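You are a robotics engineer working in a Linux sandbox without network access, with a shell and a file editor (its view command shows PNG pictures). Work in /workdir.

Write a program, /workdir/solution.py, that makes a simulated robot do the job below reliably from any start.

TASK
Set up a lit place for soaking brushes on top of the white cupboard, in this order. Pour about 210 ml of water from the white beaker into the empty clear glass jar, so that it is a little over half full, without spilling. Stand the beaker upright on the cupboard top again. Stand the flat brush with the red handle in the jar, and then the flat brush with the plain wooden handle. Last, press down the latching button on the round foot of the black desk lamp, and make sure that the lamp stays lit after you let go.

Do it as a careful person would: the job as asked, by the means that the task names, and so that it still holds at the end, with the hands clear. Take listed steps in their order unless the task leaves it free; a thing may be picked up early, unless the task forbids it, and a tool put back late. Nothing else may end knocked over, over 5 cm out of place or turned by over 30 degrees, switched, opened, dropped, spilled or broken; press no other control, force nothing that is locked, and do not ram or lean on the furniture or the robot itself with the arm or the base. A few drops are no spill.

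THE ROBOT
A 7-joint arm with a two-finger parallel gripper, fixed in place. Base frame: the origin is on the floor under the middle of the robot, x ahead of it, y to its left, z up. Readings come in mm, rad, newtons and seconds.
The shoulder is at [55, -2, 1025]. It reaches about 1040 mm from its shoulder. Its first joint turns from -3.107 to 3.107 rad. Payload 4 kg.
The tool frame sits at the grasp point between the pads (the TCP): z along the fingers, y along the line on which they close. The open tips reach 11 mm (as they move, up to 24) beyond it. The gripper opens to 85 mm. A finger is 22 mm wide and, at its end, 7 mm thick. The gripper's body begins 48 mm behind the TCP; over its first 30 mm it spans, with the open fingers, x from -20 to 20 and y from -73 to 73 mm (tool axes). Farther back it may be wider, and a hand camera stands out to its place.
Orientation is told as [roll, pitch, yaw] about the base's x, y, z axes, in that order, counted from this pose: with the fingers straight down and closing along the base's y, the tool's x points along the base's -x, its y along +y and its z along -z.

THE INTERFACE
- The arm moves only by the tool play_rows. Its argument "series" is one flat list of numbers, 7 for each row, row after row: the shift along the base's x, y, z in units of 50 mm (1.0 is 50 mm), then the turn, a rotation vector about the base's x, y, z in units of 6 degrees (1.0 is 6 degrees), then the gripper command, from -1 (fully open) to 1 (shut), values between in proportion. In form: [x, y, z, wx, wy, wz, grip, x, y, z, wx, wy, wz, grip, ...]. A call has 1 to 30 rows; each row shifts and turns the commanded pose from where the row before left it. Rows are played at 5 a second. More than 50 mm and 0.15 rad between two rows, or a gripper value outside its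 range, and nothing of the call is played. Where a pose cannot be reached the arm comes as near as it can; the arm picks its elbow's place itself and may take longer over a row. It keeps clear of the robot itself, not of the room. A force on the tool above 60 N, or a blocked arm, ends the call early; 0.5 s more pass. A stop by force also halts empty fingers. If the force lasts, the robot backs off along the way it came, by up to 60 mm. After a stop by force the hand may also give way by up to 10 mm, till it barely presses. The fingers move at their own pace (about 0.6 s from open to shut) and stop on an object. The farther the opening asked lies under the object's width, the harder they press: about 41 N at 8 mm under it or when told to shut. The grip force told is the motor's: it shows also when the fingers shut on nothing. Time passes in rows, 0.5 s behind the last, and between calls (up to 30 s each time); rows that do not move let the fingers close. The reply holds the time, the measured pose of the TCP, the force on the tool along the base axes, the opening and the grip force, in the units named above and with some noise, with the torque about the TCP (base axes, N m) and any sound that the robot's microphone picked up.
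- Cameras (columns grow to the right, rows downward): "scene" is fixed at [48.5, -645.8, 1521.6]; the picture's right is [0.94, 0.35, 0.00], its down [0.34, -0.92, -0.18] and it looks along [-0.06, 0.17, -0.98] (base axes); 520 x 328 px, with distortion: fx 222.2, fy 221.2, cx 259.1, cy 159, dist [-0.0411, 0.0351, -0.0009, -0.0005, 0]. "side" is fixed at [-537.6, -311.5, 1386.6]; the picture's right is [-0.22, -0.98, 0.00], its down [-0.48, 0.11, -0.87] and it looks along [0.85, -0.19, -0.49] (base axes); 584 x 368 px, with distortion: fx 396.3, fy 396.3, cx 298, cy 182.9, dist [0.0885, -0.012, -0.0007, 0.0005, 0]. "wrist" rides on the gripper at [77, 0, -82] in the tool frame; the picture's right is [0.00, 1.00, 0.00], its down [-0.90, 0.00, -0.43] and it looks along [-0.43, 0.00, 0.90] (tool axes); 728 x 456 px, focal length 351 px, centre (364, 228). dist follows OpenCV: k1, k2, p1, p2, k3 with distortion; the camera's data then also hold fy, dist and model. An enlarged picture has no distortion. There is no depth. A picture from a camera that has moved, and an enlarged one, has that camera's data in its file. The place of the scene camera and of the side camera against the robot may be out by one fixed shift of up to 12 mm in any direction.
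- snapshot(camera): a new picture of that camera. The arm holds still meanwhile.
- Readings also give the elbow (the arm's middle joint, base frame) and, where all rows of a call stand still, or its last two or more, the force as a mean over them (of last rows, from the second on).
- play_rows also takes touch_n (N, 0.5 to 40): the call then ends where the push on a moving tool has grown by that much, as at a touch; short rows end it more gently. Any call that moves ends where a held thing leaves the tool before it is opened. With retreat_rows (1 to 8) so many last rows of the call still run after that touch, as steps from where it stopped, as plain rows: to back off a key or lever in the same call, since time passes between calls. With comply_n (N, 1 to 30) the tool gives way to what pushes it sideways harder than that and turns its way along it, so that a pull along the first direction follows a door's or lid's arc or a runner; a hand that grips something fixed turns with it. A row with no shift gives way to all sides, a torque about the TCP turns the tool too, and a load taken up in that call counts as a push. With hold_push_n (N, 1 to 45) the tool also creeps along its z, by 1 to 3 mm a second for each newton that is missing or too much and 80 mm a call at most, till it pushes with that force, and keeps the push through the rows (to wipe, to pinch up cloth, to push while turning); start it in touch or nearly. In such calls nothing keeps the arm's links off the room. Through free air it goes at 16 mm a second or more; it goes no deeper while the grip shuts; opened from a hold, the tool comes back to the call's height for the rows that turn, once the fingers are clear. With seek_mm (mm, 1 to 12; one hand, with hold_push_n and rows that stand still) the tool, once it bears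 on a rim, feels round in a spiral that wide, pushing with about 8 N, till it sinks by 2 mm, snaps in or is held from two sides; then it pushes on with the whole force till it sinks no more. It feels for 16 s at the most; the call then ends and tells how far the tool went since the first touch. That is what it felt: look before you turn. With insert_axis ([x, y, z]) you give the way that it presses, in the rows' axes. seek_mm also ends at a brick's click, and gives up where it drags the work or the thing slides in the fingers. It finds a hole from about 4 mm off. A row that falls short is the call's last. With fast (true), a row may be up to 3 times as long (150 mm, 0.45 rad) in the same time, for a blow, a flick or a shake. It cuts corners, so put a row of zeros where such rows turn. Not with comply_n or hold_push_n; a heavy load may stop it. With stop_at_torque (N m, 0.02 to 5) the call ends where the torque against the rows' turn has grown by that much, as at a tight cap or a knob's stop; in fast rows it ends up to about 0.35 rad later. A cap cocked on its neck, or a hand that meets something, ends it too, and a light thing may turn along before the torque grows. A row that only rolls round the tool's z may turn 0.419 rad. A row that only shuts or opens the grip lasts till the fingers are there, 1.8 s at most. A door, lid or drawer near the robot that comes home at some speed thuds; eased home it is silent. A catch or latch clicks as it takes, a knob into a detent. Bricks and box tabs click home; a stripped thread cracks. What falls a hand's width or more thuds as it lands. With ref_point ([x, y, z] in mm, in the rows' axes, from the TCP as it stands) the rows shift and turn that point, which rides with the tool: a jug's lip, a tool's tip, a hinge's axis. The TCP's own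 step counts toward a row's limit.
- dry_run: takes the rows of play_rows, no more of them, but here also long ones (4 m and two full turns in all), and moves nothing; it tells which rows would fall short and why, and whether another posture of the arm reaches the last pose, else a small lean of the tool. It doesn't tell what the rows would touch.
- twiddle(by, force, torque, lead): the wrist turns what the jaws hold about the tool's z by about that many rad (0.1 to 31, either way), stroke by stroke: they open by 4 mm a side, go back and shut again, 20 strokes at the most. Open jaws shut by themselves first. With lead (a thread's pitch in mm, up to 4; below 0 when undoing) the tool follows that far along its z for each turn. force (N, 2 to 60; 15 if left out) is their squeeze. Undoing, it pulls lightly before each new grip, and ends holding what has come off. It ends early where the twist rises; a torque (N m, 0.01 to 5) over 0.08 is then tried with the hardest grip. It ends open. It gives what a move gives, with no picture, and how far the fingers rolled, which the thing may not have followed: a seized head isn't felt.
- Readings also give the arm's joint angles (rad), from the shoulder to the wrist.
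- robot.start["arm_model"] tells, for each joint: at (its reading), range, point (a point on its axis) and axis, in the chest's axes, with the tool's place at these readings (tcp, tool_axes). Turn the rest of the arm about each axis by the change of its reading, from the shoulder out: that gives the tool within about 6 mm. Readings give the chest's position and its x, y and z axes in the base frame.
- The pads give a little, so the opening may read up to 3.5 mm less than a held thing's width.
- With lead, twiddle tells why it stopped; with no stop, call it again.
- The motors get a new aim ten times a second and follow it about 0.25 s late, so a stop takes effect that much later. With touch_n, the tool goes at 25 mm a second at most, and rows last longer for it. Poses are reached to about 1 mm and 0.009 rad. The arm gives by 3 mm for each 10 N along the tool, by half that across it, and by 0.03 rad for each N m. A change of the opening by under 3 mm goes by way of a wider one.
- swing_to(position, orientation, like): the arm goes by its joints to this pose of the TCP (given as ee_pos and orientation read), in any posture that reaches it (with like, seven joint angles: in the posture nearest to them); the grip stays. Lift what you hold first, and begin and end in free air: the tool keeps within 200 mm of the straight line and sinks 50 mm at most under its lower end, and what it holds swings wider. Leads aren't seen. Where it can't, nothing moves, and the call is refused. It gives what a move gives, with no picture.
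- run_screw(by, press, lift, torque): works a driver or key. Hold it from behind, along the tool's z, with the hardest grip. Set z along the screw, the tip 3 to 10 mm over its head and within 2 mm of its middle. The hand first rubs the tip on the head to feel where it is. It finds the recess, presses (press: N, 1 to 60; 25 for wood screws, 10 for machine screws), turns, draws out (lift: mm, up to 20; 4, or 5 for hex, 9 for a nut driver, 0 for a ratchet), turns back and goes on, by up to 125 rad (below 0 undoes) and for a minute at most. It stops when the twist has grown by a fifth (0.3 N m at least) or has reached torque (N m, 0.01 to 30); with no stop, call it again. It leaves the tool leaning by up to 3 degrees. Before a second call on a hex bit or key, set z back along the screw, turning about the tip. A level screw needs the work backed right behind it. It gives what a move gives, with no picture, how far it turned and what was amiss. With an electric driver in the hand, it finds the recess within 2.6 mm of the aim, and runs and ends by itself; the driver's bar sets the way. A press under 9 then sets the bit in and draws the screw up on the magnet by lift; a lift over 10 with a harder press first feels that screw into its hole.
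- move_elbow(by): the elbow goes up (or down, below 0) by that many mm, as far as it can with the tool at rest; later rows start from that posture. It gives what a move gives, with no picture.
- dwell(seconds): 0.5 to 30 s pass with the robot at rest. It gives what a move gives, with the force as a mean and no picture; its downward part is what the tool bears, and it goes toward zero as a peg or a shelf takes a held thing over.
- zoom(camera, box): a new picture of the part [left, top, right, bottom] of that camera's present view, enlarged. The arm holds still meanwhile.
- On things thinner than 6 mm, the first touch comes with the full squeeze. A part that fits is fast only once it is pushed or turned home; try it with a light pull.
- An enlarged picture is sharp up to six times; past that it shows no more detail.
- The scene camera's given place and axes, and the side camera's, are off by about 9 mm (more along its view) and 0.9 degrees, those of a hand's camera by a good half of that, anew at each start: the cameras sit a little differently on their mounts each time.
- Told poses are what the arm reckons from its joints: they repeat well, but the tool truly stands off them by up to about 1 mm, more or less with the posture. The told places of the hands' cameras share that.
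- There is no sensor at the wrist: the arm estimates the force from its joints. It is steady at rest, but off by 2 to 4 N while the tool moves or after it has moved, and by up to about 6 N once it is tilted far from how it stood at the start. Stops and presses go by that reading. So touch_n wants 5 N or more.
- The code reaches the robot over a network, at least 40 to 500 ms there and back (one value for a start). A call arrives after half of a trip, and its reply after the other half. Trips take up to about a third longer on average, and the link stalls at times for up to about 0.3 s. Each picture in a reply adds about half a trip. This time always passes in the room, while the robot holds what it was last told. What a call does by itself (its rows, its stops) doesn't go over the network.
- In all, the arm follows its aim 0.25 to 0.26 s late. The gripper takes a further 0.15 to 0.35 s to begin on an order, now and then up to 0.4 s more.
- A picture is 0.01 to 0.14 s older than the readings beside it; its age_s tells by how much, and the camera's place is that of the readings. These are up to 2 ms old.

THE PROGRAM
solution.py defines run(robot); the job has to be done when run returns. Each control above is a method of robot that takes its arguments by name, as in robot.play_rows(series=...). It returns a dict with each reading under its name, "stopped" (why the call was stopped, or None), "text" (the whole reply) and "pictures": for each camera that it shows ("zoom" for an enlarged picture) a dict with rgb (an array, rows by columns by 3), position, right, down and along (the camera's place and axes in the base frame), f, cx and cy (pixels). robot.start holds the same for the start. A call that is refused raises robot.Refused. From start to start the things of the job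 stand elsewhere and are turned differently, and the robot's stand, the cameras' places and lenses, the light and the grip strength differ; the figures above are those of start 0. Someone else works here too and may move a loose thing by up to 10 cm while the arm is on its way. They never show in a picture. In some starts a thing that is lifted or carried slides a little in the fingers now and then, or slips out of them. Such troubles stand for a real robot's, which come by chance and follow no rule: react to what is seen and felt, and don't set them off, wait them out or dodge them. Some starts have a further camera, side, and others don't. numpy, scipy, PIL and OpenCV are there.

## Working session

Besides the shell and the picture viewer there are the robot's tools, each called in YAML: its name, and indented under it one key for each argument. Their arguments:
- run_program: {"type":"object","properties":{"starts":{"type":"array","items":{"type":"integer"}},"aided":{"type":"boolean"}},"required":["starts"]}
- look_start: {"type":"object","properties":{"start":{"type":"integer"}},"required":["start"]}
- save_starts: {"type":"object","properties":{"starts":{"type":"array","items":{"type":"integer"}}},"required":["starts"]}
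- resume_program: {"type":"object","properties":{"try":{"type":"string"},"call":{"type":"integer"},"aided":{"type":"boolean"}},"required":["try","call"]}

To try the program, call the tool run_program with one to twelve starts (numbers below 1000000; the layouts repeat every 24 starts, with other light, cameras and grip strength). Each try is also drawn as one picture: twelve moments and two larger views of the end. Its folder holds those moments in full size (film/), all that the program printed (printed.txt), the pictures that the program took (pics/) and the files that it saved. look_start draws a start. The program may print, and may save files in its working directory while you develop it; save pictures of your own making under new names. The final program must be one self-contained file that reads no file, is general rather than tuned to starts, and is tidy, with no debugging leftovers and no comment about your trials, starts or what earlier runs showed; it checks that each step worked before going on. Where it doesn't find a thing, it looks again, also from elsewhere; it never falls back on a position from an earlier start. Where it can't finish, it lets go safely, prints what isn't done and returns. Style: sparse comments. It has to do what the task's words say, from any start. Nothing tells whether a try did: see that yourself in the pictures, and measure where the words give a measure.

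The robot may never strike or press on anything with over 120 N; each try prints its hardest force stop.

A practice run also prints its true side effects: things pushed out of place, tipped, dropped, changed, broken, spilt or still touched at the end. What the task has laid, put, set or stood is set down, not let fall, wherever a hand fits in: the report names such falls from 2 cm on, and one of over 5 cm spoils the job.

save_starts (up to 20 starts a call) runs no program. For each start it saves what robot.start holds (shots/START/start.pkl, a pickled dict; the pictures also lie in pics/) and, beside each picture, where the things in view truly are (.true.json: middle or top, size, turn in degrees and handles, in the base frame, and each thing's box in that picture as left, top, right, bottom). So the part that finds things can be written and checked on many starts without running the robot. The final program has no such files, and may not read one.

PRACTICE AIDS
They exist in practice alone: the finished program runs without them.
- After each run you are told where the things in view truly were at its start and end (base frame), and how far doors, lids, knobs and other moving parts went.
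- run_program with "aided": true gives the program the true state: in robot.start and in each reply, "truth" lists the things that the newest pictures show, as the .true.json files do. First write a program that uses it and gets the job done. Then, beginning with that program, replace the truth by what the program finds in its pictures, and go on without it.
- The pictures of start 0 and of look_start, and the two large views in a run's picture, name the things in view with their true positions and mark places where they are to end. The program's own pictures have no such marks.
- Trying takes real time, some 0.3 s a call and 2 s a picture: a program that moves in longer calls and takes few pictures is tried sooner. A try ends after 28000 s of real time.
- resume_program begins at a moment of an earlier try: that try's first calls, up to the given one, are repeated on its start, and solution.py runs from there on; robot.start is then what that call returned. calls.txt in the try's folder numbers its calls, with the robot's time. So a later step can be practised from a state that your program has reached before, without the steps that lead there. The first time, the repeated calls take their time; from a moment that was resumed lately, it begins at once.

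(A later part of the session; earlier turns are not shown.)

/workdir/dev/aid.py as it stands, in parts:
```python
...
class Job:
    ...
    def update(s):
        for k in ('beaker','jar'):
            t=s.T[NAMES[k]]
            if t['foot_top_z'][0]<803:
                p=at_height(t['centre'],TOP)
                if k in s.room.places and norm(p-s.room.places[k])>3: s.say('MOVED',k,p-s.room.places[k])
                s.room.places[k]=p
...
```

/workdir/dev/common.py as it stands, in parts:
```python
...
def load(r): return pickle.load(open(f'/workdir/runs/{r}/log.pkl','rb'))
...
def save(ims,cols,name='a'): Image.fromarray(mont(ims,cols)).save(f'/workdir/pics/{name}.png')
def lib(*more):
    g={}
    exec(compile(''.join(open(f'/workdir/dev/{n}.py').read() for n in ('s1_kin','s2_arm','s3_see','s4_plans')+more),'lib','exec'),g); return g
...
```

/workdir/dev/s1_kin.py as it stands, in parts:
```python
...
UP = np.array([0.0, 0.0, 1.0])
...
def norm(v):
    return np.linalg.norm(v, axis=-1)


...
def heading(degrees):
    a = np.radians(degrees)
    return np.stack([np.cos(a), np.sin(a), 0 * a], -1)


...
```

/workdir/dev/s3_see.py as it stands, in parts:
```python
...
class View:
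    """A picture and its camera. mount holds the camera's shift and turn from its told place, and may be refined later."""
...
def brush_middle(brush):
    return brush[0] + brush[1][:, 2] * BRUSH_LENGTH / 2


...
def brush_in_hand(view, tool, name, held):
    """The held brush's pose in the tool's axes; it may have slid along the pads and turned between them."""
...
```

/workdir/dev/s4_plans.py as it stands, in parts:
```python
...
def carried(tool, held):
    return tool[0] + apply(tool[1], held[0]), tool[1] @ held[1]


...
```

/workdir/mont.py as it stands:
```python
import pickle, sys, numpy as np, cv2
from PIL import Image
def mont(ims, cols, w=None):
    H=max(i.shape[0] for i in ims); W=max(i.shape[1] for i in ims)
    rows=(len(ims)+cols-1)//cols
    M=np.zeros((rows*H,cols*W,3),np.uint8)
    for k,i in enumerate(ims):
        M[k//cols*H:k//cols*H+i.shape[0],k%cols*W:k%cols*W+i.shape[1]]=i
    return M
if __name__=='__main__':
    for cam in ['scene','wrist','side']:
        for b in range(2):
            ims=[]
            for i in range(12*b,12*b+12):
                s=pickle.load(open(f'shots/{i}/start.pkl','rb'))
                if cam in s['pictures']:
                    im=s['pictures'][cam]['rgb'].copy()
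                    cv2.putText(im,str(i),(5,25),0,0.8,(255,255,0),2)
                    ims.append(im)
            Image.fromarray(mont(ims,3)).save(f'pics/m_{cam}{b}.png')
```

run_program:
  starts: [96,113]
  aided: true

```text
start 96: the program ran to its end; ended at 282 s after 141 calls; force stops 0; side effects: none; picture: runs/017_start96/film.png
truly, at the start (base frame, mm): white beaker middle [29.0, -477.0, 860.0], turned -25.0 degrees; water jar middle [243.0, -741.0, 847.0], turned -20.0 degrees; supply cupboard top top [350.0, -598.0, 800.0], turned -180.0 degrees; red flat brush middle [429.0, -552.0, 805.0], turned 89.0 degrees; water jar top [243.0, -741.0, 805.0], turned -20.0 degrees; wooden paste brush middle [341.0, -625.0, 805.0], turned -81.0 degrees; desk lamp switch middle [553.0, -658.0, 822.0], slid to -0.0 (shut 0.0, open 2.0)
truly, at the end (base frame, mm): white beaker middle [30.0, -477.0, 860.0], turned -22.0 degrees; water jar middle [243.0, -741.0, 847.0], turned -20.0 degrees; supply cupboard top top [350.0, -598.0, 800.0], turned -180.0 degrees; red flat brush middle [267.0, -741.0, 887.0], turned 175.0 degrees; water jar top [243.0, -741.0, 805.0], turned -20.0 degrees; wooden paste brush middle [241.0, -773.0, 903.0], turned 82.0 degrees; desk lamp switch middle [553.0, -658.0, 822.0], slid to -0.0 (shut 0.0, open 2.0); desk lamp middle [600.0, -586.0, 1028.0], turned 180.0 degrees; paint rag middle [225.0, -534.0, 801.0], its own corners [[121.0, -432.0, 801.0], [120.0, -627.0, 801.0], [317.0, -630.0, 802.0], [319.0, -435.0, 802.0]], 100% lying open; left supply cupboard door middle [549.0, -387.0, 541.0], turned to 0.0 degrees (shut 0.0, open 108.0)
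truly, parts that move: desk lamp switch slides from 0 (shut) to 2 (open) mm: -0 at the start, -0 to -0 on the way, -0 at the end; right supply cupboard door turns from 0 (shut) to 108 (open) degrees: 0 at the start, 0 to 0 on the way, 0 at the end; left supply cupboard door turns from 0 (shut) to 108 (open) degrees: 0 at the start, 0 to 0 on the way, 0 at the end
The jar holds about 211 ml.
Trying again: no clear way for the arm.
Trying again: no clear way for the arm.
Trying again: no clear way for the arm.
Trying again: no clear way for the arm.
Stopped: no clear way for the arm. Not done: switching the lamp on; checking that the brushes still stand.

start 113: the program ran to its end; ended at 353 s after 177 calls; force stops 0; side effects: none; picture: runs/017_start113/film.png
truly, at the start (base frame, mm): white beaker middle [407.0, -493.0, 860.0], turned 171.0 degrees; water jar middle [594.0, -476.0, 847.0], turned 11.0 degrees; supply cupboard top top [600.0, -246.0, 800.0], turned -135.0 degrees; red flat brush middle [682.0, -211.0, 805.0], turned -28.0 degrees; water jar top [594.0, -476.0, 805.0], turned 11.0 degrees; wooden paste brush middle [612.0, -294.0, 805.0], turned 141.0 degrees; desk lamp switch middle [786.0, -144.0, 822.0], slid to -0.0 (shut 0.0, open 2.0)
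truly, at the end (base frame, mm): white beaker middle [408.0, -494.0, 860.0], turned 178.0 degrees; water jar middle [594.0, -476.0, 847.0], turned 11.0 degrees; supply cupboard top top [600.0, -246.0, 800.0], turned -135.0 degrees; red flat brush middle [585.0, -455.0, 886.0], turned -73.0 degrees; water jar top [594.0, -476.0, 805.0], turned 11.0 degrees; wooden paste brush middle [591.0, -476.0, 898.0], turned 12.0 degrees; desk lamp switch middle [786.0, -144.0, 822.0], slid to -0.0 (shut 0.0, open 2.0); paint rag middle [467.0, -289.0, 801.0], its own corners [[321.0, -289.0, 801.0], [457.0, -429.0, 801.0], [599.0, -292.0, 802.0], [464.0, -153.0, 802.0]], 100% lying open
truly, parts that move: desk lamp switch slides from 0 (shut) to 2 (open) mm: -0 at the start, -0 to 1.6 on the way, -0 at the end; left supply cupboard door turns from 0 (shut) to 108 (open) degrees: 0 at the start, 0 to 0 on the way, 0 at the end; right supply cupboard door turns from 0 (shut) to 108 (open) degrees: 0 at the start, 0 to 0 on the way, 0 at the end
The jar holds about 205 ml.
Trying again: the arm was stopped on its way.
Trying again: the wooden brush has met something in the jar.
solution.py:806: RuntimeWarning: invalid value encountered in divide
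  roundness = fftconvolve(np.nan_to_num(slope ** 2 / (np.abs(slope) ** 2 + grain ** 2)), ring, "same").real / np.abs(ring).sum()
Done: both brushes stand in the water and the lamp is lit.
```

```bash
cd /workdir/runs; cut -c1-190 017_start113/out.txt
```

```text
    0 > find_cupboard 
    0  = find_front (V) [  65.      2.23 1 -> ([ 420.58 -145.51  800.  ],[-0.7   0.71  0.  ]) 
    0  = search_ring V step84 [ 452.29 -389 -> ([ 844.01 -157.3   812.  ],84.00,0.59) 
    0  = search_ring V step84 [ 452.29 -389 -> ([ 835.56 -151.59  812.  ],81.90,0.89) 
    0  = search_ring V step84 [ 452.29 -389 -> ([ 844.13 -137.5   812.  ],88.20,0.94) 
    0 > survey 
    0  > sweep (jar,beaker)
    9   pic 0 call 3
    9   = search_ring V0 step84 [ 844.13 -13 -> ([ 770.13 -179.5   812.  ],79.80,0.18) 
    9   spot foot False [ 844.13 -137.5   812.  ] 
   11   pic 1 call 5
   11   = search_ring V1 step84 [ 844.13 -13 -> ([ 730.13 -149.5   812.  ],81.90,0.10) 
   11   spot foot False [ 844.13 -137.5   812.  ] 
   13   pic 2 call 7
   13   = search_ring V2 step84 [ 844.13 -13 -> ([ 846.13 -129.5   812.  ],88.20,0.95) 
   13   spot foot True [ 844.76 -129.86  812.  ] 
   13   = search_ring V0 band37 [ 455.32 -38 -> ([ 597.46 -475.82  895.  ],38.33,0.83) 
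   13   = search_ring V1 band37 [ 475.31 -36 -> ([607.99 -69.19 895.  ],37.40,0.06) 
   13   = search_ring V2 band37 [ 655.24 -18 -> ([1038.38  -66.45  895.  ],39.27,0.07) 
   13   spot jar True [ 597.76 -475.52  895.  ] err [3.8 0.5]
   13   = search_ring V0 step45 [ 455.32 -38 -> ([ 403.66 -492.2   920.  ],46.12,1.00) 
   13   = search_ring V1 step45 [ 475.31 -36 -> ([ 406.08 -497.24  920.  ],45.00,0.96) 
   13   = search_ring V2 step45 [ 655.24 -18 -> ([ 601.94 -256.69  920.  ],45.00,0.29) 
   13   spot beaker True [ 403.18 -492.08  920.  ] err [-3.8  0.9]
   13  = sweep  -> (V0,V1,V2) 2.1s
   13  > find jar 190 8
   18   pic 3 call 9
   18   = search_ring V3 band37 [ 597.76 -47 -> ([ 597.76 -475.52  895.  ],39.27,0.88) 
   18   spot jar True [ 597.81 -475.86  895.  ] err [3.8 0.1]
   18  = find  -> V3 
   18  > find jar 240 30 (R)
   24   pic 4 call 11
   24   = search_ring V4 band37 [ 597.81 -47 -> ([ 594.69 -472.74  895.  ],39.27,0.86) 
   24   spot jar True [ 595.01 -473.2   895.  ] err [1.  2.8]
   24  = find  -> V4 
   24  > find beaker 190 8
   26   pic 5 call 13
   26   = search_ring V5 step45 [ 403.18 -49 -> ([ 409.34 -491.2   920.  ],47.25,0.94) 
   26   spot beaker True [ 409.64 -490.55  920.  ] err [2.6 2.4]
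   26  = find  -> V5 
   26  > find beaker 240 30 (R)
   31   pic 6 call 15
   31   = search_ring V6 step45 [ 409.64 -49 -> ([ 408.76 -494.95  920.  ],47.25,0.87) 
   31   spot beaker True [ 409.58 -494.77  920.  ] err [ 2.6 -1.8]
   31  = find  -> V6 
   31  = fit_mount (((V0,band37,<(87, 2)> -> [ 2.04 -1.62 10.37  0.    0.   -0.  ] 
   31  = find_front (V0,V1,V2) [  65.      -> ([ 406.99 -155.76  800.  ],[-0.71  0.71 -0.  ]) 
   31  = search_ring V0 step84 [ 452.28 -38 -> ([ 306.56 -553.01  812.  ],79.80,0.31) 
   31  = search_ring V1 step84 [ 472.8  -36 -> ([ 619.92 -265.31  812.  ],84.00,0.22) 
   31  = search_ring V2 step84 [ 650.77 -18 -> ([ 837.46 -135.56  812.  ],86.10,0.91) 
   31  spot foot True [ 836.94 -133.85  812.  ] 
   31  = search_brush V0 red [ 452.28 -387.6 -> (([ 771.01 -258.68  805.  ],R),0.83,True) 
   31  = search_brush V1 red [ 472.8  -367.0 -> (([ 771.78 -259.16  805.  ],R),0.59,False) 
   31  = search_brush V2 red [ 650.77 -189.2 -> (([ 770.41 -257.83  805.  ],R),0.71,True) 
   31  spot red True [ 683.03 -211.14  805.  ] err [ 1.  -0.1]
   31  = search_brush V0 wood [ 452.28 -387. -> (([ 534.57 -230.91  805.  ],R),0.81,True) 
   31  = search_brush V1 wood [ 472.8  -367. -> (([ 532.63 -232.1   805.  ],R),0.59,True) 
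   31  = search_brush V2 wood [ 650.77 -189. -> (([ 533.43 -231.49  805.  ],R),0.80,True) 
   31  spot wood True [ 612.55 -293.52  805.  ] err [0.6 0.5]
   31 > fill_jar 
   31  > water_in beaker
   31   > find beaker 230 32 ()
   35    pic 7 call 17
   35    = search_ring V7 step45 [ 407.44 -49 -> ([ 407.44 -492.56  920.  ],45.00,0.89) 
   35    spot beaker True [ 407.51 -492.35  920.  ] err [0.5 0.7]
   35   = find  -> V7 
   35   = water_level V7 beaker [ 407.51 -49 -> 71.18 
   35   > find beaker 230 24 (R)
   40    pic 8 call 20
   40    = search_ring V8 step45 [ 407.51 -49 -> ([ 407.51 -492.35  920.  ],45.00,0.96) 
   40    spot beaker True [ 407.63 -492.43  920.  ] err [0.6 0.6]
   40   = find  -> V8 
   40   = water_level V8 beaker [ 407.63 -49 -> 71.10 
   40  = water_in  -> 366.84 
   40  > take_beaker 
   40   = plan_beaker  -> ((380,1,35),[-0.72  0.36  0.    1.71  0.52  0.58 -0.87],-57.87) 
   42   play_rows call 21 at [ 384.6 -416.6 1041.8] F [1.0, 0.1, -1.4] op 41.6 
   47   pic 9 call 24
   47   = search_ring V9 step45 [ 407.63 -49 -> ([ 407.63 -493.31  920.  ],45.00,0.93) 
   47   spot beaker True [ 407.98 -493.1   920.  ] err [ 1.  -0.1]
   50   play_rows call 25 at [ 451.4 -477.5  908.2] F [1.1, 0.1, -0.4] op 41.6 
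   52   play_rows call 26 at [ 451.1 -477.5  908.9] F [0.8, -1.6, 0.9] op 9.2 
   53   TRUTH white beaker [407.0, -493.0, 860.0] -> [413.0, -493.0, 882.0] 171.0 3
   53   pic 10 call 28
   53   = beaker_in_hand V10 ([ 451.4 -477.8  9 -> ([ 5.95 42.91 -6.37],R) 
   56  = take_beaker  -> 1 
   56  > pour 1 366.84 210.00
   56   = plan_pour ([ 5.95 42.91 -6.37],R -> ([-8.48  8.49 95.  ],[-0.64 -0.77  0.  ]) 
   58   TRUTH white beaker [413.0, -493.0, 882.0] -> [497.0, -395.0, 984.0] -156.0 3
   58   pic 11 call 31
   58   = beaker_in_hand V11 ([ 520.9 -357.9 10 -> ([ 6.81 43.93 -3.37],R) 
   58   = search_ring V11 band37 [ 595.47 -4 -> ([ 595.47 -476.29  895.  ],37.40,0.94) 
   58   spot jar True [ 595.76 -476.4   895.  ] err [ 1.8 -0.4]
   64   TRUTH white beaker [497.0, -395.0, 984.0] -> [632.0, -419.0, 946.0] -160.0 38
   64   pic 12 call 34
   64   = beaker_in_hand V12 ([ 629.2 -412.2 10 -> ([ 5.33 43.99 -3.31],R) 
   70   TRUTH white beaker [632.0, -419.0, 946.0] -> [631.0, -417.0, 934.0] -161.0 43
   70   pic 13 call 37
   70   = beaker_in_hand V13 ([ 627.1 -417.1 10 -> ([ 4.45 45.11 -3.41],R) 
   70   = ring_shows V13 band37 [ 595.76 -4 -> True 
   84  > set_beaker_down 
   86   TRUTH white beaker [631.0, -417.0, 934.0] -> [410.0, -494.0, 984.0] 177.0 2
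   86   pic 14 call 43
   86   = beaker_in_hand V14 ([ 450.2 -474.3 10 -> ([ 4.53 43.72 -2.02],R) 
   92   play_rows call 44 at [ 448.4 -475.   927.4] F [0.1, 0.0, -1.8] op 6.4 
   95   play_rows call 45 at [ 449.4 -475.1  914.8] F [0.5, -0.3, -1.3] op 6.4 stopped in row 10: the force on the tool changed by as much as was asked; the commanded pose now lies on the ro
   96   play_rows call 46 at [ 448.6 -474.7  914.9] F [-0.4, -1.4, -0.7] op 42.1 
   98  > water_in beaker
   98   > find beaker 230 32 ()
  100    TRUTH white beaker [410.0, -494.0, 984.0] -> [408.0, -494.0, 860.0] 178.0 0
  100    pic 15 call 49
  100    = search_ring V15 step45 [ 407.98 -4 -> ([ 408.86 -493.98  920.  ],45.00,0.99) 
  100    spot beaker True [ 409.06 -493.4   920.  ] err [1.1 0.6]
  100   = find  -> V15 
  100   = water_level V15 beaker [ 409.06 -4 -> 33.83 
  100   > find beaker 230 24 (R)
  104    pic 16 call 51
  104    = search_ring V16 step45 [ 409.06 -4 -> ([ 409.06 -493.4   920.  ],45.00,0.93) 
  104    spot beaker True [ 409.04 -493.86  920.  ] err [1.  0.1]
  104   = find  -> V16 
  104   = water_level V16 beaker [ 409.04 -4 -> 35.09 
  104  = water_in  -> 160.60 
  104  > water_in jar
  104   > find jar 230 32 ()
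  107    pic 17 call 53
  107    = search_ring V17 band37 [ 595.76 -4 -> ([ 594.72 -476.4   895.  ],37.40,0.95) 
  107    spot jar True [ 594.88 -476.41  895.  ] err [ 0.9 -0.4]
  107   = find  -> V17 
  107   = water_level V17 jar [ 594.88 -476. -> 54.11 
  107   > find jar 230 24 (R)
  112    pic 18 call 56
  112    = search_ring V18 band37 [ 594.88 -4 -> ([ 595.92 -476.41  895.  ],37.40,0.92) 
  112    spot jar True [ 595.89 -476.14  895.  ] err [ 1.9 -0.1]
  112   = find  -> V18 
  112   = water_level V18 jar [ 595.89 -476. -> 53.84 
  112  = water_in  -> 204.97 
  112 > stand_brush red
  112  > fetch red
  112   > find red 300 8
  115    pic 19 call 58
  115    = search_brush V19 red [ 655.96 -184. -> (([ 771.19 -258.52  805.  ],R),0.82,True) 
  115    spot red True [ 683.26 -210.9   805.  ] err [1.3 0.1]
  115   = find  -> V19 
  115   = search_brush V19 wood [ 579.51 -260 -> (([ 534.42 -231.06  805.  ],R),0.87,True) 
  115   spot wood True [ 612.53 -293.51  805.  ] err [0.5 0.5]
  115   = plan_brush ([ 771.19 -258.52  805 -> ((150,20,0,1),[-0.58  0.55 -0.5   1.57  0.51  0.8   2.53],-19.08) 
  115   > pick red (150,20,0,1) [-0.58  0.55 -0.5   1.57  0.51  0.8   2.53]
  117    play_rows call 59 at [ 647.8 -207.7 1012.9] F [0.7, -1.1, -0.2] op 29.9 
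  127    pic 20 call 62
  130    play_rows call 63 at [ 631.4 -182.1  834.4] F [-0.2, -1.6, 0.6] op 29.9 
  132    play_rows call 64 at [ 630.5 -182.8  826.7] F [-0.4, -0.3, 0.1] op 29.9 stopped in row 10: the force on the tool changed by as much as was asked; the commanded pose now lies on the 
  133    play_rows call 65 at [ 630.8 -182.9  828.8] F [-0.5, -0.9, -0.7] op 29.9 
  135    play_rows call 66 at [ 630.9 -183.   828.7] F [0.3, -0.3, -0.7] op 9.7 
  136    TRUTH red flat brush [682.0, -211.0, 805.0] -> [683.0, -211.0, 834.0] -28.0 2
  136    pic 21 call 68
  136    = brush_in_hand V21 ([ 631.4 -183.   8 -> (([-139.32   -0.29   78.23],R),0.66) 
  139  > insert red
  139   > find jar 270 20
  142    swing_to call 70 at [ 538.5 -225.4 1006.5] F [0.6, 0.0, -0.3] op 0.0 the held thing left the tool; the commanded pose is now the measured one
  142    ! find Failed('the arm was stopped on its way')
  142   ! insert Failed('the arm was stopped on its way')
  142  > recover 
  144   play_rows call 72 at [ 539.  -224.3 1006. ] F [0.0, -1.1, -0.5] op 29.9 
  144  > fetch red
  144   > find red 300 8
  150    TRUTH red flat brush [683.0, -211.0, 834.0] -> [634.0, -226.0, 805.0] -40.0 0
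  150    pic 22 call 74
  150    = search_brush V22 red [ 656.19 -183. -> (([ 711.42 -290.46  805.  ],R),0.73,True) 
  150    spot red True [ 634.61 -226.43  805.  ] err [ 0.6 -0.4]
  151    pic 23 call 76
  151    = search_brush V23 red [ 624.09 -215. -> (([ 711.54 -290.28  805.  ],R),0.82,True) 
  151    spot red True [ 634.65 -226.34  805.  ] err [ 0.7 -0.3]
  151   = find  -> V23 
  151   = search_brush V23 wood [ 579.5  -260 -> (([ 534.48 -231.15  805.  ],R),0.88,True) 
  151   spot wood True [ 612.64 -293.54  805.  ] err [0.6 0.5]
  151   = plan_brush ([ 711.54 -290.28  805 -> ((150,20,0,1),[-0.25  0.43  0.    1.69  0.23  0.72  2.55],-15.06) 
  151   > pick red (150,20,0,1) [-0.25  0.43  0.    1.69  0.23  0.72  2.55]
  153    play_rows call 77 at [ 576.9 -254.6 1006.4] F [-0.9, -1.2, -0.4] op 29.9 
  161    pic 24 call 80
  163    play_rows call 81 at [ 589.  -188.7  834.7] F [0.4, 0.3, 0.1] op 29.9 
  166    play_rows call 82 at [ 588.8 -188.5  826.6] F [-0.7, -1.3, 1.7] op 29.9 stopped in row 9: the force on the tool changed by as much as was asked; the commanded pose now lies on the r
  167    play_rows call 83 at [ 588.9 -188.5  828.6] F [0.5, -0.7, -1.0] op 29.9 
  168    play_rows call 84 at [ 589.  -188.5  828.6] F [1.0, -0.9, -0.7] op 9.7 
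  170    TRUTH red flat brush [634.0, -226.0, 805.0] -> [634.0, -226.0, 834.0] -40.0 2
  170    pic 25 call 86
  170    = brush_in_hand V25 ([ 589.4 -188.3  8 -> (([-139.5    -0.62   78.32],R),0.71) 
  173  > insert red
  173   > find jar 270 20
  180    TRUTH red flat brush [634.0, -226.0, 834.0] -> [483.0, -430.0, 977.0] 135.0 58
  180    pic 26 call 90
  180    = search_ring V26 band37 [ 595.89 -4 -> ([ 594.85 -476.14  895.  ],37.40,0.82) 
  180    spot jar True [ 595.18 -476.52  895.  ] err [ 1.2 -0.5]
  180   = find  -> V26 
  186   TRUTH red flat brush [483.0, -430.0, 977.0] -> [613.0, -430.0, 1021.0] -92.0 78
  186   pic 27 call 93
  186   = brush_in_hand V27 ([ 593.9 -414.  10 -> (([-130.49   -0.86   97.34],R),0.60) 
  186   REFUSED swing_to it found no way there; nothing moved
  196   TRUTH red flat brush [613.0, -430.0, 1021.0] -> [583.0, -432.0, 1019.0] -75.0 118
  196   pic 28 call 97
  196   = brush_in_hand V28 ([ 570.2 -384.2 10 -> (([-130.78   -0.93   99.99],R),0.56) 
  197   play_rows call 98 at [ 569.4 -383.5 1065.8] F [3.9, -0.4, -0.5] op 9.7 
  202   play_rows call 99 at [ 574.9 -403.5  948.6] F [2.8, 1.0, -1.0] op 9.7 
  205   play_rows call 100 at [ 574.7 -402.9  938.8] F [4.4, 0.0, 1.2] op 9.7 stopped in row 10: the force on the tool changed by as much as was asked; the commanded pose now lies on the row
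  206   play_rows call 101 at [ 574.2 -404.1  939.6] F [4.1, 1.4, -1.0] op 9.7 
  207   play_rows call 102 at [ 574.3 -404.   939.8] F [3.6, 0.9, -1.3] op 30.4 
  209   TRUTH red flat brush [583.0, -432.0, 1019.0] -> [587.0, -454.0, 886.0] -74.0 125
  209   pic 29 call 104
  209  = insert  -> V29 
  209  > standing red (V29)
  216   pic 30 call 107
  216   = search_ring V30 band37 [ 595.18 -4 -> ([ 595.18 -476.52  895.  ],37.40,0.64) 
  216   spot jar True [ 594.73 -476.12  895.  ] err [ 0.7 -0.1]
  216   = search_standing (V29,V30) red [ 594.73 -> (([ 601.42 -509.95  805.  ],[ 572.32 -398.07  968.21]),0.53) 
  216  = standing  -> ([ 601.42 -509.95  805.  ],[ 572.32 -398.07  968.21]) 
  216 > stand_brush wood
  216  > fetch wood
  216   > find wood 300 8
  219    pic 31 call 109
  219    = search_brush V31 wood [ 579.54 -260 -> (([ 533.63 -230.89  805.  ],R),0.88,True) 
  219    spot wood True [ 611.74 -293.33  805.  ] err [-0.3  0.7]
  219   = find  -> V31 
  219   = plan_brush ([ 533.63 -230.89  805 -> ((130,0,0,1),[-0.5   0.94  0.    0.65  0.    1.55 -0.18],-51.94) 
  219   > pick wood (130,0,0,1) [-0.5   0.94  0.    0.65  0.    1.55 -0.18]
  220    play_rows call 110 at [ 583.7 -215.9  999.5] F [1.1, -1.1, 0.0] op 30.4 
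  234    pic 32 call 116
  236    play_rows call 117 at [ 636.8 -312.6  832.7] F [-1.2, -1.8, 0.7] op 30.4 
  239    play_rows call 118 at [ 637.  -312.9  824.3] F [-1.3, -0.6, 0.6] op 30.4 stopped in row 10: the force on the tool changed by as much as was asked; the commanded pose now lies on the
  240    play_rows call 119 at [ 637.  -313.1  826.7] F [0.5, 0.3, -0.6] op 30.4 
  241    play_rows call 120 at [ 636.9 -313.1  826.6] F [-0.9, -0.1, -0.7] op 9.7 
  242    TRUTH wooden paste brush [612.0, -294.0, 805.0] -> [613.0, -293.0, 834.0] 141.0 1
  242    pic 33 call 122
  242    = brush_in_hand V33 ([ 637.2 -312.7  8 -> (([-130.2    -0.74   22.1 ],R),0.51) 
  245  > insert wood
  245   > find jar 270 20
  249    TRUTH wooden paste brush [613.0, -293.0, 834.0] -> [509.0, -429.0, 1032.0] 116.0 23
  249    pic 34 call 126
  249    = search_ring V34 band37 [ 594.73 -4 -> ([ 594.73 -476.12  895.  ],37.40,0.64) 
  249    spot jar True [ 595.13 -476.65  895.  ] err [ 1.1 -0.7]
  249   = find  -> V34 
  257   REFUSED swing_to it found no way there; nothing moved
  263   TRUTH wooden paste brush [509.0, -429.0, 1032.0] -> [580.0, -460.0, 1028.0] -68.0 96
  263   pic 35 call 132
  263   = brush_in_hand V35 ([ 578.8 -439.5 10 -> (([-130.78   -0.74   40.24],R),0.48) 
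  266   TRUTH wooden paste brush [580.0, -460.0, 1028.0] -> [581.0, -446.0, 1030.0] -22.0 91
  266   pic 36 call 135
  266   = brush_in_hand V36 ([ 578.5 -432.5 10 -> (([-132.98   -0.86   38.94],R),0.49) 
  268   play_rows call 136 at [ 578.1 -432.8 1066.1] F [4.1, 0.3, -0.4] op 9.2 
  272   play_rows call 137 at [ 577.5 -431.9  984.4] F [3.4, 0.2, 1.9] op 9.2 stopped in row 12: the force on the tool changed by as much as was asked; the commanded pose now lies on the row
  272   ! insert Failed('the wooden brush has met something in the jar')
  272  > recover 
  276  > insert wood
  276   > find jar 270 20
  284    TRUTH wooden paste brush [581.0, -446.0, 1030.0] -> [479.0, -433.0, 1005.0] 139.0 47
  284    pic 37 call 142
  284    = search_ring V37 band37 [ 595.13 -4 -> ([ 595.13 -476.65  895.  ],37.40,0.74) 
  284    spot jar True [ 595.14 -476.33  895.  ] err [ 1.1 -0.3]
  284   = find  -> V37 
  284   REFUSED swing_to it found no way there; nothing moved
  292   TRUTH wooden paste brush [479.0, -433.0, 1005.0] -> [572.0, -481.0, 1032.0] -21.0 103
  292   pic 38 call 146
  292   = brush_in_hand V38 ([ 554.  -472.1 10 -> (([-133.55   -1.12   56.81],R),0.55) 
  298   TRUTH wooden paste brush [572.0, -481.0, 1032.0] -> [612.0, -474.0, 1037.0] -3.0 91
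  298   pic 39 call 149
  298   = brush_in_hand V39 ([ 601.2 -476.1 10 -> (([-132.74   -1.31   57.55],R),0.61) 
  300   play_rows call 150 at [ 601.3 -475.9 1074.5] F [-1.1, 1.0, 0.3] op 9.2 
  305   play_rows call 151 at [ 601.8 -476.2  957.7] F [-0.9, 0.7, 1.6] op 9.2 
  308   play_rows call 152 at [ 601.5 -475.8  942.9] F [-1.4, 0.6, 4.8] op 9.2 
  309   play_rows call 153 at [ 601.5 -475.8  943. ] F [-0.6, 0.3, 2.9] op 9.2 
  310   play_rows call 154 at [ 601.3 -475.7  942.5] F [-1.1, -0.2, 1.5] op 29.9 
  312   TRUTH wooden paste brush [612.0, -474.0, 1037.0] -> [591.0, -476.0, 898.0] 12.0 112
  312   pic 40 call 156
  312  = insert  -> V40 
  312  > standing wood (V40)
  318   pic 41 call 158
  318   = search_ring V41 band37 [ 595.14 -4 -> ([ 595.14 -475.29  895.  ],37.40,0.50) 
  318   spot jar True [ 594.58 -475.75  895.  ] err [0.6 0.2]
  318   = search_standing (V40,V41) wood [ 594.5 -> (([ 626.77 -463.34  805.  ],[ 555.97 -483.45  990.97]),0.56) 
  318  = standing  -> ([ 626.77 -463.34  805.  ],[ 555.97 -483.45  990.97]) 
  318 > press_button 0
  318  > find_button 
  318   > find foot 280 25
  323    pic 42 call 161
  323    = search_ring V42 step84 [ 836.94 -1 -> ([ 836.94 -131.85  812.  ],86.10,0.93) 
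  323    spot foot True [ 840.94 -130.84  812.  ] 
  323   = find  -> V42 
  323   = search_button V42 [ 840.94 -130.84   -> ([ 785.74 -143.64  825.  ],0.18) 
  327   pic 43 call 163
  327   = search_button V43 [ 840.94 -130.84   -> ([ 785.74 -143.64  825.  ],0.43) 
  327  = find_button  -> [ 785.74 -143.64  825.  ] 
  327  = plan_button [ 785.74 -143.64  825. -> ((45,22),[-0.23  1.04  0.5   0.66  2.34 -1.42 -1.79],-14.56) 
  329  play_rows call 164 at [ 719.1 -181.8  890.6] F [-2.7, -0.5, 0.5] op 0.0 
  331  pic 44 call 166
  331  = search_button V44 [ 840.94 -130.84   -> ([ 785.74 -143.64  825.  ],0.35) 
  335  play_rows call 167 at [ 785.5 -143.6  862.5] F [-1.5, -0.3, 1.3] op 0.0 
  339  play_rows call 168 at [ 785.8 -143.8  850.1] F [-1.8, -1.6, 3.9] op 0.0 stopped in row 15: the force on the tool changed by as much as was asked; the commanded pose now lies on the ro
  344  pic 45 call 171
  344  = brightening V44 V45 -> 0.59 
  344 > check_jar 
  346  play_rows call 172 at [ 768.9 -159.9  925.1] F [-0.9, -0.5, -0.7] op 84.9 
  346  > standing red
  351   pic 46 call 175
  351   = search_ring V46 band37 [ 594.58 -4 -> ([ 594.58 -475.75  895.  ],37.40,0.58) 
  351   spot jar True [ 594.69 -475.76  895.  ] err [0.7 0.2]
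  351   = search_standing (V46) red [ 594.69 -47 -> (([ 602.82 -508.83  805.  ],[ 566.28 -401.87  970.  ]),0.81) 
  351  = standing  -> ([ 602.82 -508.83  805.  ],[ 566.28 -401.87  970.  ]) 
  351  > standing wood
  352   pic 47 call 177
  352   = search_ring V47 band37 [ 594.69 -4 -> ([ 594.69 -475.76  895.  ],37.40,0.62) 
  352   spot jar True [ 594.77 -475.8   895.  ] err [0.8 0.2]
  352   = search_standing (V47) wood [ 594.77 -4 -> (([ 626.67 -462.78  805.  ],[ 555.56 -484.12  990.71]),0.52) 
  352  = standing  -> ([ 626.67 -462.78  805.  ],[ 555.56 -484.12  990.71]) 
```

View /workdir/runs/017_start113/film.png

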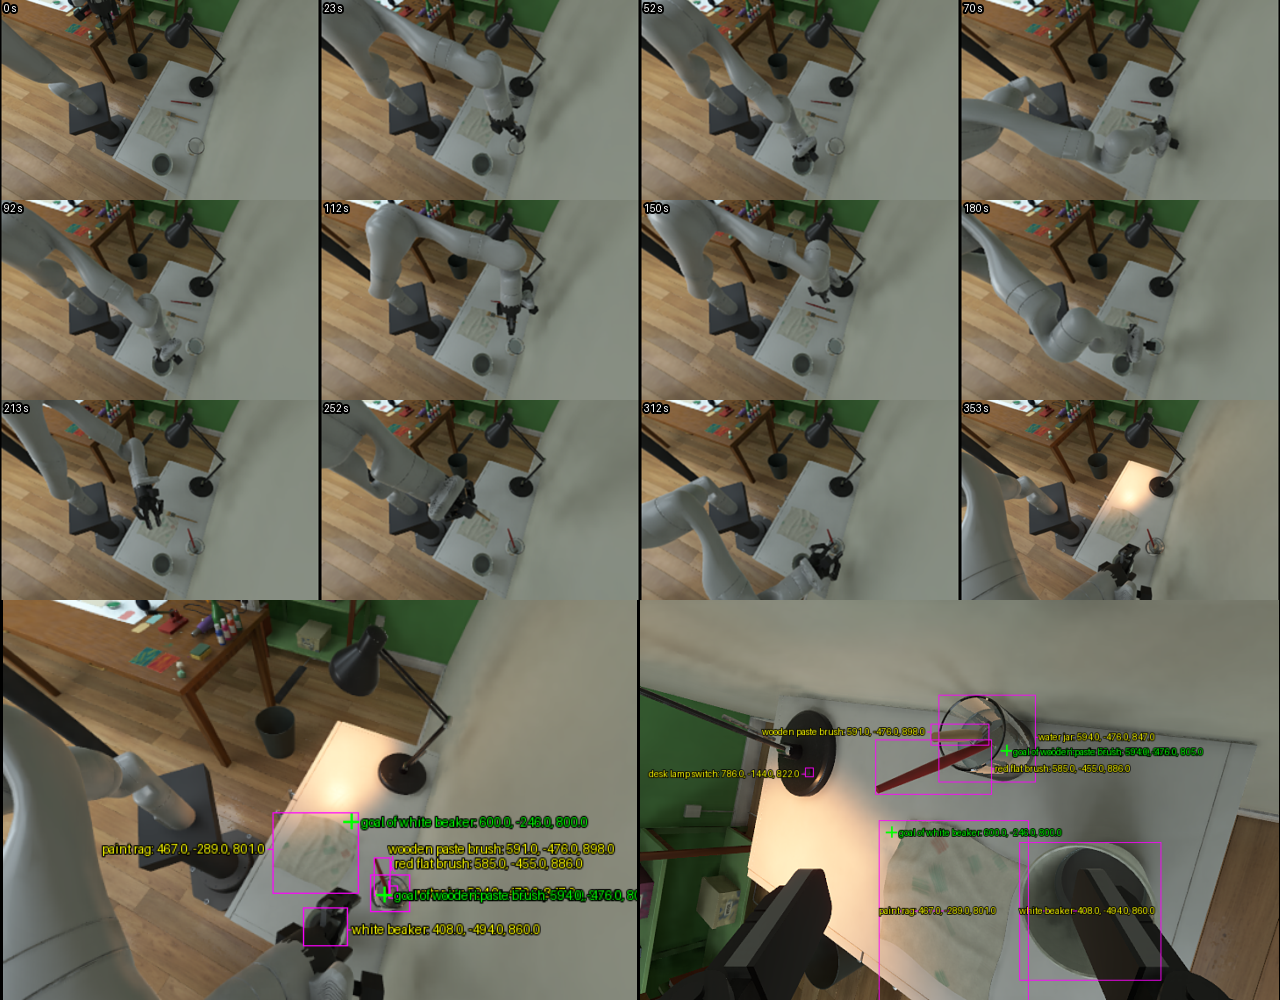

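```bash
cd /workdir/runs; grep -v -E "search_ring|= find |> find |pic " 017_start96/out.txt | cut -c1-170 | awk '/stand_brush red/{p=1} p' | head -90; cat > /workdir/dev/t_inhand.py <<'E'
from common import *
globals().update(lib())
NAMES={'red':'red flat brush','wood':'wooden paste brush'}
def truepose(t):
    m=-heading(t['yaw'])*np.cos(np.radians(t['tilt']))+UP*np.sin(np.radians(t['tilt'])); return np.array(t['centre'],float),m
for r in sys.argv[1:]:
    for i,(tag,p,T,tool,op,held,mount) in enumerate(load(r)):
        if held is None or abs(held[0][0])<60: continue
        k=min(NAMES,key=lambda k:norm(np.array(T[NAMES[k]]['centre'])-brush_middle(carried(tool,held))))
        h,mark=brush_in_hand(View(p,mount),tool,k,held); c=tool[1].T@(T[NAMES[k]]['centre']-tool[0]); _,m=truepose(T[NAMES[k]]); m=tool[1].T@m
        ang=lambda v:np.degrees(np.arctan2(-v[2],v[0]))
        print(r[4:],i,tag,k,f'mark {mark:.2f} prior {brush_middle(held).round(1)} {ang(held[1][:,2]):.1f} est {brush_middle(h).round(1)} {ang(h[1][:,2]):.1f} true {c.round(1)} {ang(m):.1f} y{m[1]:.2f}')
E
cd ../dev; python3 t_inhand.py 017_start96 017_start113
```

```text
  138 > stand_brush red
  138  > fetch red
  141    = search_brush V22 red [ 428.35 -593. -> (([ 430.64 -452.23  805.  ],R),0.80,True) 
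  141    spot red True [ 428.95 -552.21  805.  ] err [-0.  -0.2]
  141   = search_brush V22 wood [ 341.02 -593 -> (([ 358.44 -723.79  805.  ],R),0.64,False) 
  141   spot wood False [ 341.01 -625.02  805.  ] 
  141   = plan_brush ([ 430.64 -452.23  805 -> ((130,0,-8,1),[-1.08  0.96  0.    0.61 -0.12  1.5  -0.5 ],-40.08) 
  141   > pick red (130,0,-8,1) [-1.08  0.96  0.    0.61 -0.12  1.5  -0.5 ]
  143    play_rows call 67 at [ 414.  -519.2 1013.3] F [0.4, -0.4, -0.5] op 30.0 
  149    play_rows call 71 at [ 425.1 -582.7  834.1] F [-0.1, 0.8, 0.4] op 30.0 
  152    play_rows call 72 at [ 425.  -582.7  826. ] F [0.8, 0.5, 1.6] op 30.0 stopped in row 11: the force on the tool changed by as much as was asked; the commanded pos
  153    play_rows call 73 at [ 425.1 -582.9  826. ] F [1.1, -0.4, 0.0] op 30.0 
  154    play_rows call 74 at [ 425.1 -583.   826. ] F [1.6, -0.8, -0.1] op 9.7 
  156    TRUTH red flat brush [429.0, -552.0, 805.0] -> [428.0, -553.0, 836.0] 88.0 2
  156    = brush_in_hand V24 ([ 424.1 -583.6  8 -> (([-130.54   -0.82   24.96],R),0.66) 
  159  > insert red
  162    TRUTH red flat brush [428.0, -553.0, 836.0] -> [282.0, -634.0, 1019.0] 97.0 35
  162    spot jar True [ 243.36 -741.07  895.  ] err [ 0.4 -0.1]
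  171   TRUTH red flat brush [282.0, -634.0, 1019.0] -> [289.0, -742.0, 1023.0] 179.0 64
  171   = brush_in_hand V26 ([ 286.8 -736.3 10 -> (([-131.65    0.05   23.43],R),0.77) 
  173   play_rows call 83 at [ 287.6 -734.6 1060.8] F [1.3, 0.6, 0.4] op 9.7 
  178   play_rows call 84 at [ 267.4 -735.   943.8] F [-0.6, -0.1, 0.4] op 9.7 
  182   play_rows call 85 at [ 268.  -734.5  929.9] F [0.5, -0.5, 1.5] op 9.7 stopped in row 11: the force on the tool changed by as much as was asked; the commanded pose
  183   play_rows call 86 at [ 267.8 -734.4  930.6] F [1.1, -0.2, 0.6] op 9.7 
  184   play_rows call 87 at [ 267.8 -734.4  931.3] F [0.6, -0.7, 0.5] op 30.4 
  187   TRUTH red flat brush [289.0, -742.0, 1023.0] -> [267.0, -741.0, 887.0] 175.0 55
  187  = insert  -> V27 
  187  > standing red (V27)
  191   spot jar True [ 241.88 -740.46  895.  ] err [-1.1  0.5]
  191   = search_standing (V27,V28) red [ 241.88 -> (([ 207.61 -736.31  805.  ],[ 318.28 -743.63  971.43]),0.87) 
  191  = standing  -> ([ 207.61 -736.31  805.  ],[ 318.28 -743.63  971.43]) 
  191 > stand_brush wood
  191  > fetch wood
  194    = search_brush V29 wood [ 341.02 -593 -> (([ 356.33 -723.76  805.  ],R),0.78,True) 
  194    spot wood True [ 340.3  -625.06  805.  ] err [-0.7 -0.1]
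  194   = plan_brush ([ 356.33 -723.76  805 -> ((150,20,0,1),[-1.35  0.62 -0.5   1.45  0.56  0.88  2.4 ],-14.17) 
  194   > pick wood (150,20,0,1) [-1.35  0.62 -0.5   1.45  0.56  0.88  2.4 ]
  196    play_rows call 94 at [ 284.5 -574.9 1002.9] F [0.3, 1.1, -0.1] op 30.4 
  208    play_rows call 98 at [ 331.4 -568.6  835. ] F [-0.7, 1.0, 1.8] op 30.4 
  211    play_rows call 99 at [ 331.7 -568.5  826.7] F [0.7, 1.1, 1.4] op 30.4 stopped in row 9: the force on the tool changed by as much as was asked; the commanded pose
  212    play_rows call 100 at [ 331.6 -568.2  828.2] F [0.1, 0.4, -0.5] op 30.4 
  213    play_rows call 101 at [ 331.7 -568.1  828.7] F [0.3, 0.3, -0.6] op 9.7 
  215    TRUTH wooden paste brush [341.0, -625.0, 805.0] -> [340.0, -625.0, 834.0] -81.0 1
  215    = brush_in_hand V31 ([ 330.9 -568.3  8 -> (([-139.48   -0.31   79.45],R),0.79) 
  218  > insert wood
  229    TRUTH wooden paste brush [340.0, -625.0, 834.0] -> [166.0, -639.0, 983.0] 108.0 51
  229    spot jar True [ 242.38 -741.46  895.  ] err [-0.6 -0.5]
  232   REFUSED swing_to it found no way there; nothing moved
  235   TRUTH wooden paste brush [166.0, -639.0, 983.0] -> [242.0, -764.0, 1031.0] 90.0 86
  235   = brush_in_hand V33 ([ 242.2 -745.3 10 -> (([-139.83    0.01   80.24],R),0.73) 
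  237   play_rows call 113 at [ 242.8 -746.  1090.6] F [-2.0, 0.9, -0.6] op 9.7 
  242   play_rows call 114 at [ 241.9 -746.1  973.2] F [-2.2, 2.2, 0.5] op 9.7 
  245   play_rows call 115 at [ 242.3 -747.3  963.8] F [-2.7, 1.3, 0.5] op 9.7 stopped in row 11: the force on the tool changed by as much as was asked; the commanded pos
  246   play_rows call 116 at [ 242.2 -746.3  964.6] F [-1.6, 1.0, -1.9] op 9.7 
  248   play_rows call 117 at [ 242.5 -746.2  964.7] F [-2.0, 1.0, -2.5] op 30.4 
  251   TRUTH wooden paste brush [242.0, -764.0, 1031.0] -> [241.0, -773.0, 903.0] 82.0 79
  251  = insert  -> V34 
  251  > standing wood (V34)
  256   spot jar True [ 241.92 -740.65  895.  ] err [-1.1  0.3]
  256   = search_standing (V34,V35) wood [ 241.9 -> (([ 241.43 -747.31  805.  ],[ 238.58 -793.87  999.48]),0.80) 
  256  = standing  -> ([ 241.43 -747.31  805.  ],[ 238.58 -793.87  999.48]) 
  256 > press_button 0
  256  > find_button 
  262    spot foot True [ 599.45 -686.7   812.  ] 
  262   = search_button V36 [ 599.45 -686.7    -> ([ 552.25 -656.3   825.  ],0.14) 
  262   ! find_button Failed('no clear way for the arm')
  262  ! press_button Failed('no clear way for the arm')
  262 > recover 
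  265  play_rows call 125 at [ 544.8 -517.9  894.3] F [-1.7, 0.8, 0.8] op 30.4 
  265 > press_button 1
  265  > find_button 
  266    spot foot True [ 599.52 -687.4   812.  ] 
  266   = search_button V37 [ 599.52 -687.4    -> ([ 552.32 -657.    825.  ],0.12) 
  266   ! find_button Failed('no clear way for the arm')
  266  ! press_button Failed('no clear way for the arm')
  266 > recover 
  269  play_rows call 129 at [ 548.6 -520.5  894.4] F [-0.6, 0.7, 0.0] op 30.4 
  269 > press_button 2
  269  > find_button 
  270    spot foot True [ 599.79 -687.02  812.  ] 
  270   = search_button V38 [ 599.79 -687.02   -> ([ 552.19 -656.62  825.  ],0.16) 
  270   ! find_button Failed('no clear way for the arm')
  270  ! press_button Failed('no clear way for the arm')
  270 > recover 
  274  play_rows call 133 at [ 548.6 -520.5  894.4] F [-0.7, 0.5, 0.1] op 30.4 
  274 > press_button 3
  274  > find_button 
  275    spot foot True [ 599.48 -687.04  812.  ] 
  275   = search_button V39 [ 599.48 -687.04   -> ([ 552.28 -656.64  825.  ],0.15) 
  275   ! find_button Failed('no clear way for the arm')
start96 24 fetch/pick red mark 0.66 prior [-29.9  -0.1  21.2] -0.1 est [-30.6  -0.7  22.1] 1.6 true [-30.6  -0.   21.6] 2.2 y0.00
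start96 25 insert/find red mark 0.76 prior [-30.6  -0.7  22.1] 1.6 est [-30.9  -0.   21.9] 1.2 true [-31.    0.4  21.2] 13.1 y0.08
start96 26 stand_brush/insert red mark 0.77 prior [-30.6  -0.7  22.1] 1.6 est [-31.7   0.1  21.7] 1.0 true [-30.8  -0.   20.7] 3.2 y0.02
start96 31 fetch/pick wood mark 0.79 prior [-46.7  -0.5  42.4] 20.1 est [-46.3  -0.4  43.3] 21.2 true [-45.7  -0.2  42.1] 21.1 y0.00
start96 32 insert/find wood mark 0.89 prior [-46.3  -0.4  43.3] 21.2 est [-45.6   0.5  43.2] 21.4 true [-46.1  -0.6  42. ] 22.5 y-0.01
start96 33 stand_brush/insert wood mark 0.73 prior [-46.3  -0.4  43.3] 21.2 est [-46.8  -0.1  43.7] 21.4 true [-46.1   0.1  42.2] 21.1 y-0.00
start113 21 fetch/pick red mark 0.66 prior [-46.5   0.2  42.3] 20.1 est [-45.8  -0.1  42.7] 20.8 true [-46.9  -0.2  42.6] 22.1 y-0.01
start113 25 fetch/pick red mark 0.71 prior [-46.7  -0.   42.1] 20.0 est [-46.1  -0.5  42.7] 20.9 true [-46.6  -0.6  42.6] 22.0 y0.01
start113 26 insert/find red mark 0.68 prior [-46.1  -0.5  42.7] 20.9 est [-42.5  -0.3  48.7] 28.6 true [-44.4   1.2  48.8] 29.5 y-0.01
start113 27 stand_brush/insert red mark 0.60 prior [-46.1  -0.5  42.7] 20.9 est [-42.9  -0.7  49.2] 28.8 true [-45.    0.3  49.1] 33.7 y0.18
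start113 28 stand_brush/insert red mark 0.56 prior [-42.9  -0.7  49.2] 28.8 est [-43.8  -0.8  50.6] 29.6 true [-44.8  -0.   50. ] -27.3 y-0.00
start113 33 fetch/pick wood mark 0.51 prior [-30.2  -0.3  21.6] 0.0 est [-30.2  -0.8  21.7] 0.2 true [-31.2   0.2  21.7] 0.9 y-0.01
start113 34 insert/find wood mark 0.54 prior [-30.2  -0.8  21.7] 0.2 est [-30.9  -0.5  22.1] 0.9 true [-31.1   0.4  21. ] 10.8 y-0.07
start113 35 stand_brush/insert wood mark 0.48 prior [-30.2  -0.8  21.7] 0.2 est [-31.8  -0.8  26.1] 8.1 true [-32.1   0.3  19.1] -8.2 y-0.09
start113 36 stand_brush/insert wood mark 0.49 prior [-31.8  -0.8  26.1] 8.1 est [-33.8  -1.   26. ] 7.4 true [-33.1   0.3  16.4] 4.0 y-0.04
start113 37 insert/find wood mark 0.70 prior [-33.8  -1.   26. ] 7.4 est [-34.3  -1.2  30.7] 14.8 true [-31.4   0.1  23.8] 18.3 y-0.00
start113 38 stand_brush/insert wood mark 0.55 prior [-33.8  -1.   26. ] 7.4 est [-36.8  -1.2  31.4] 14.7 true [-32.8   0.3  22.8] -8.2 y-0.08
start113 39 stand_brush/insert wood mark 0.61 prior [-36.8  -1.2  31.4] 14.7 est [-36.2  -1.4  31.5] 15.1 true [-32.1   0.6  22.5] 17.8 y0.01
```

```bash
cd /workdir/dev; cat > t_gap.py <<'E'
from common import *
L=load(sys.argv[1]); ims=[]
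for i in map(int,sys.argv[2:]):
    im=L[i][1]['rgb'][110:,314:414].astype(float); im=np.clip((im/np.percentile(im,98))**.75*255,0,255).astype(np.uint8)
    im=cv2.resize(im,None,fx=2.4,fy=2.4,interpolation=cv2.INTER_CUBIC); cv2.putText(im,str(i),(5,20),0,.7,(255,255,0),2); ims.append(im)
save(ims,len(ims))
E
python3 t_gap.py 017_start113 25 28 33 34 35 36 38 39
```

```text
(no output)
```

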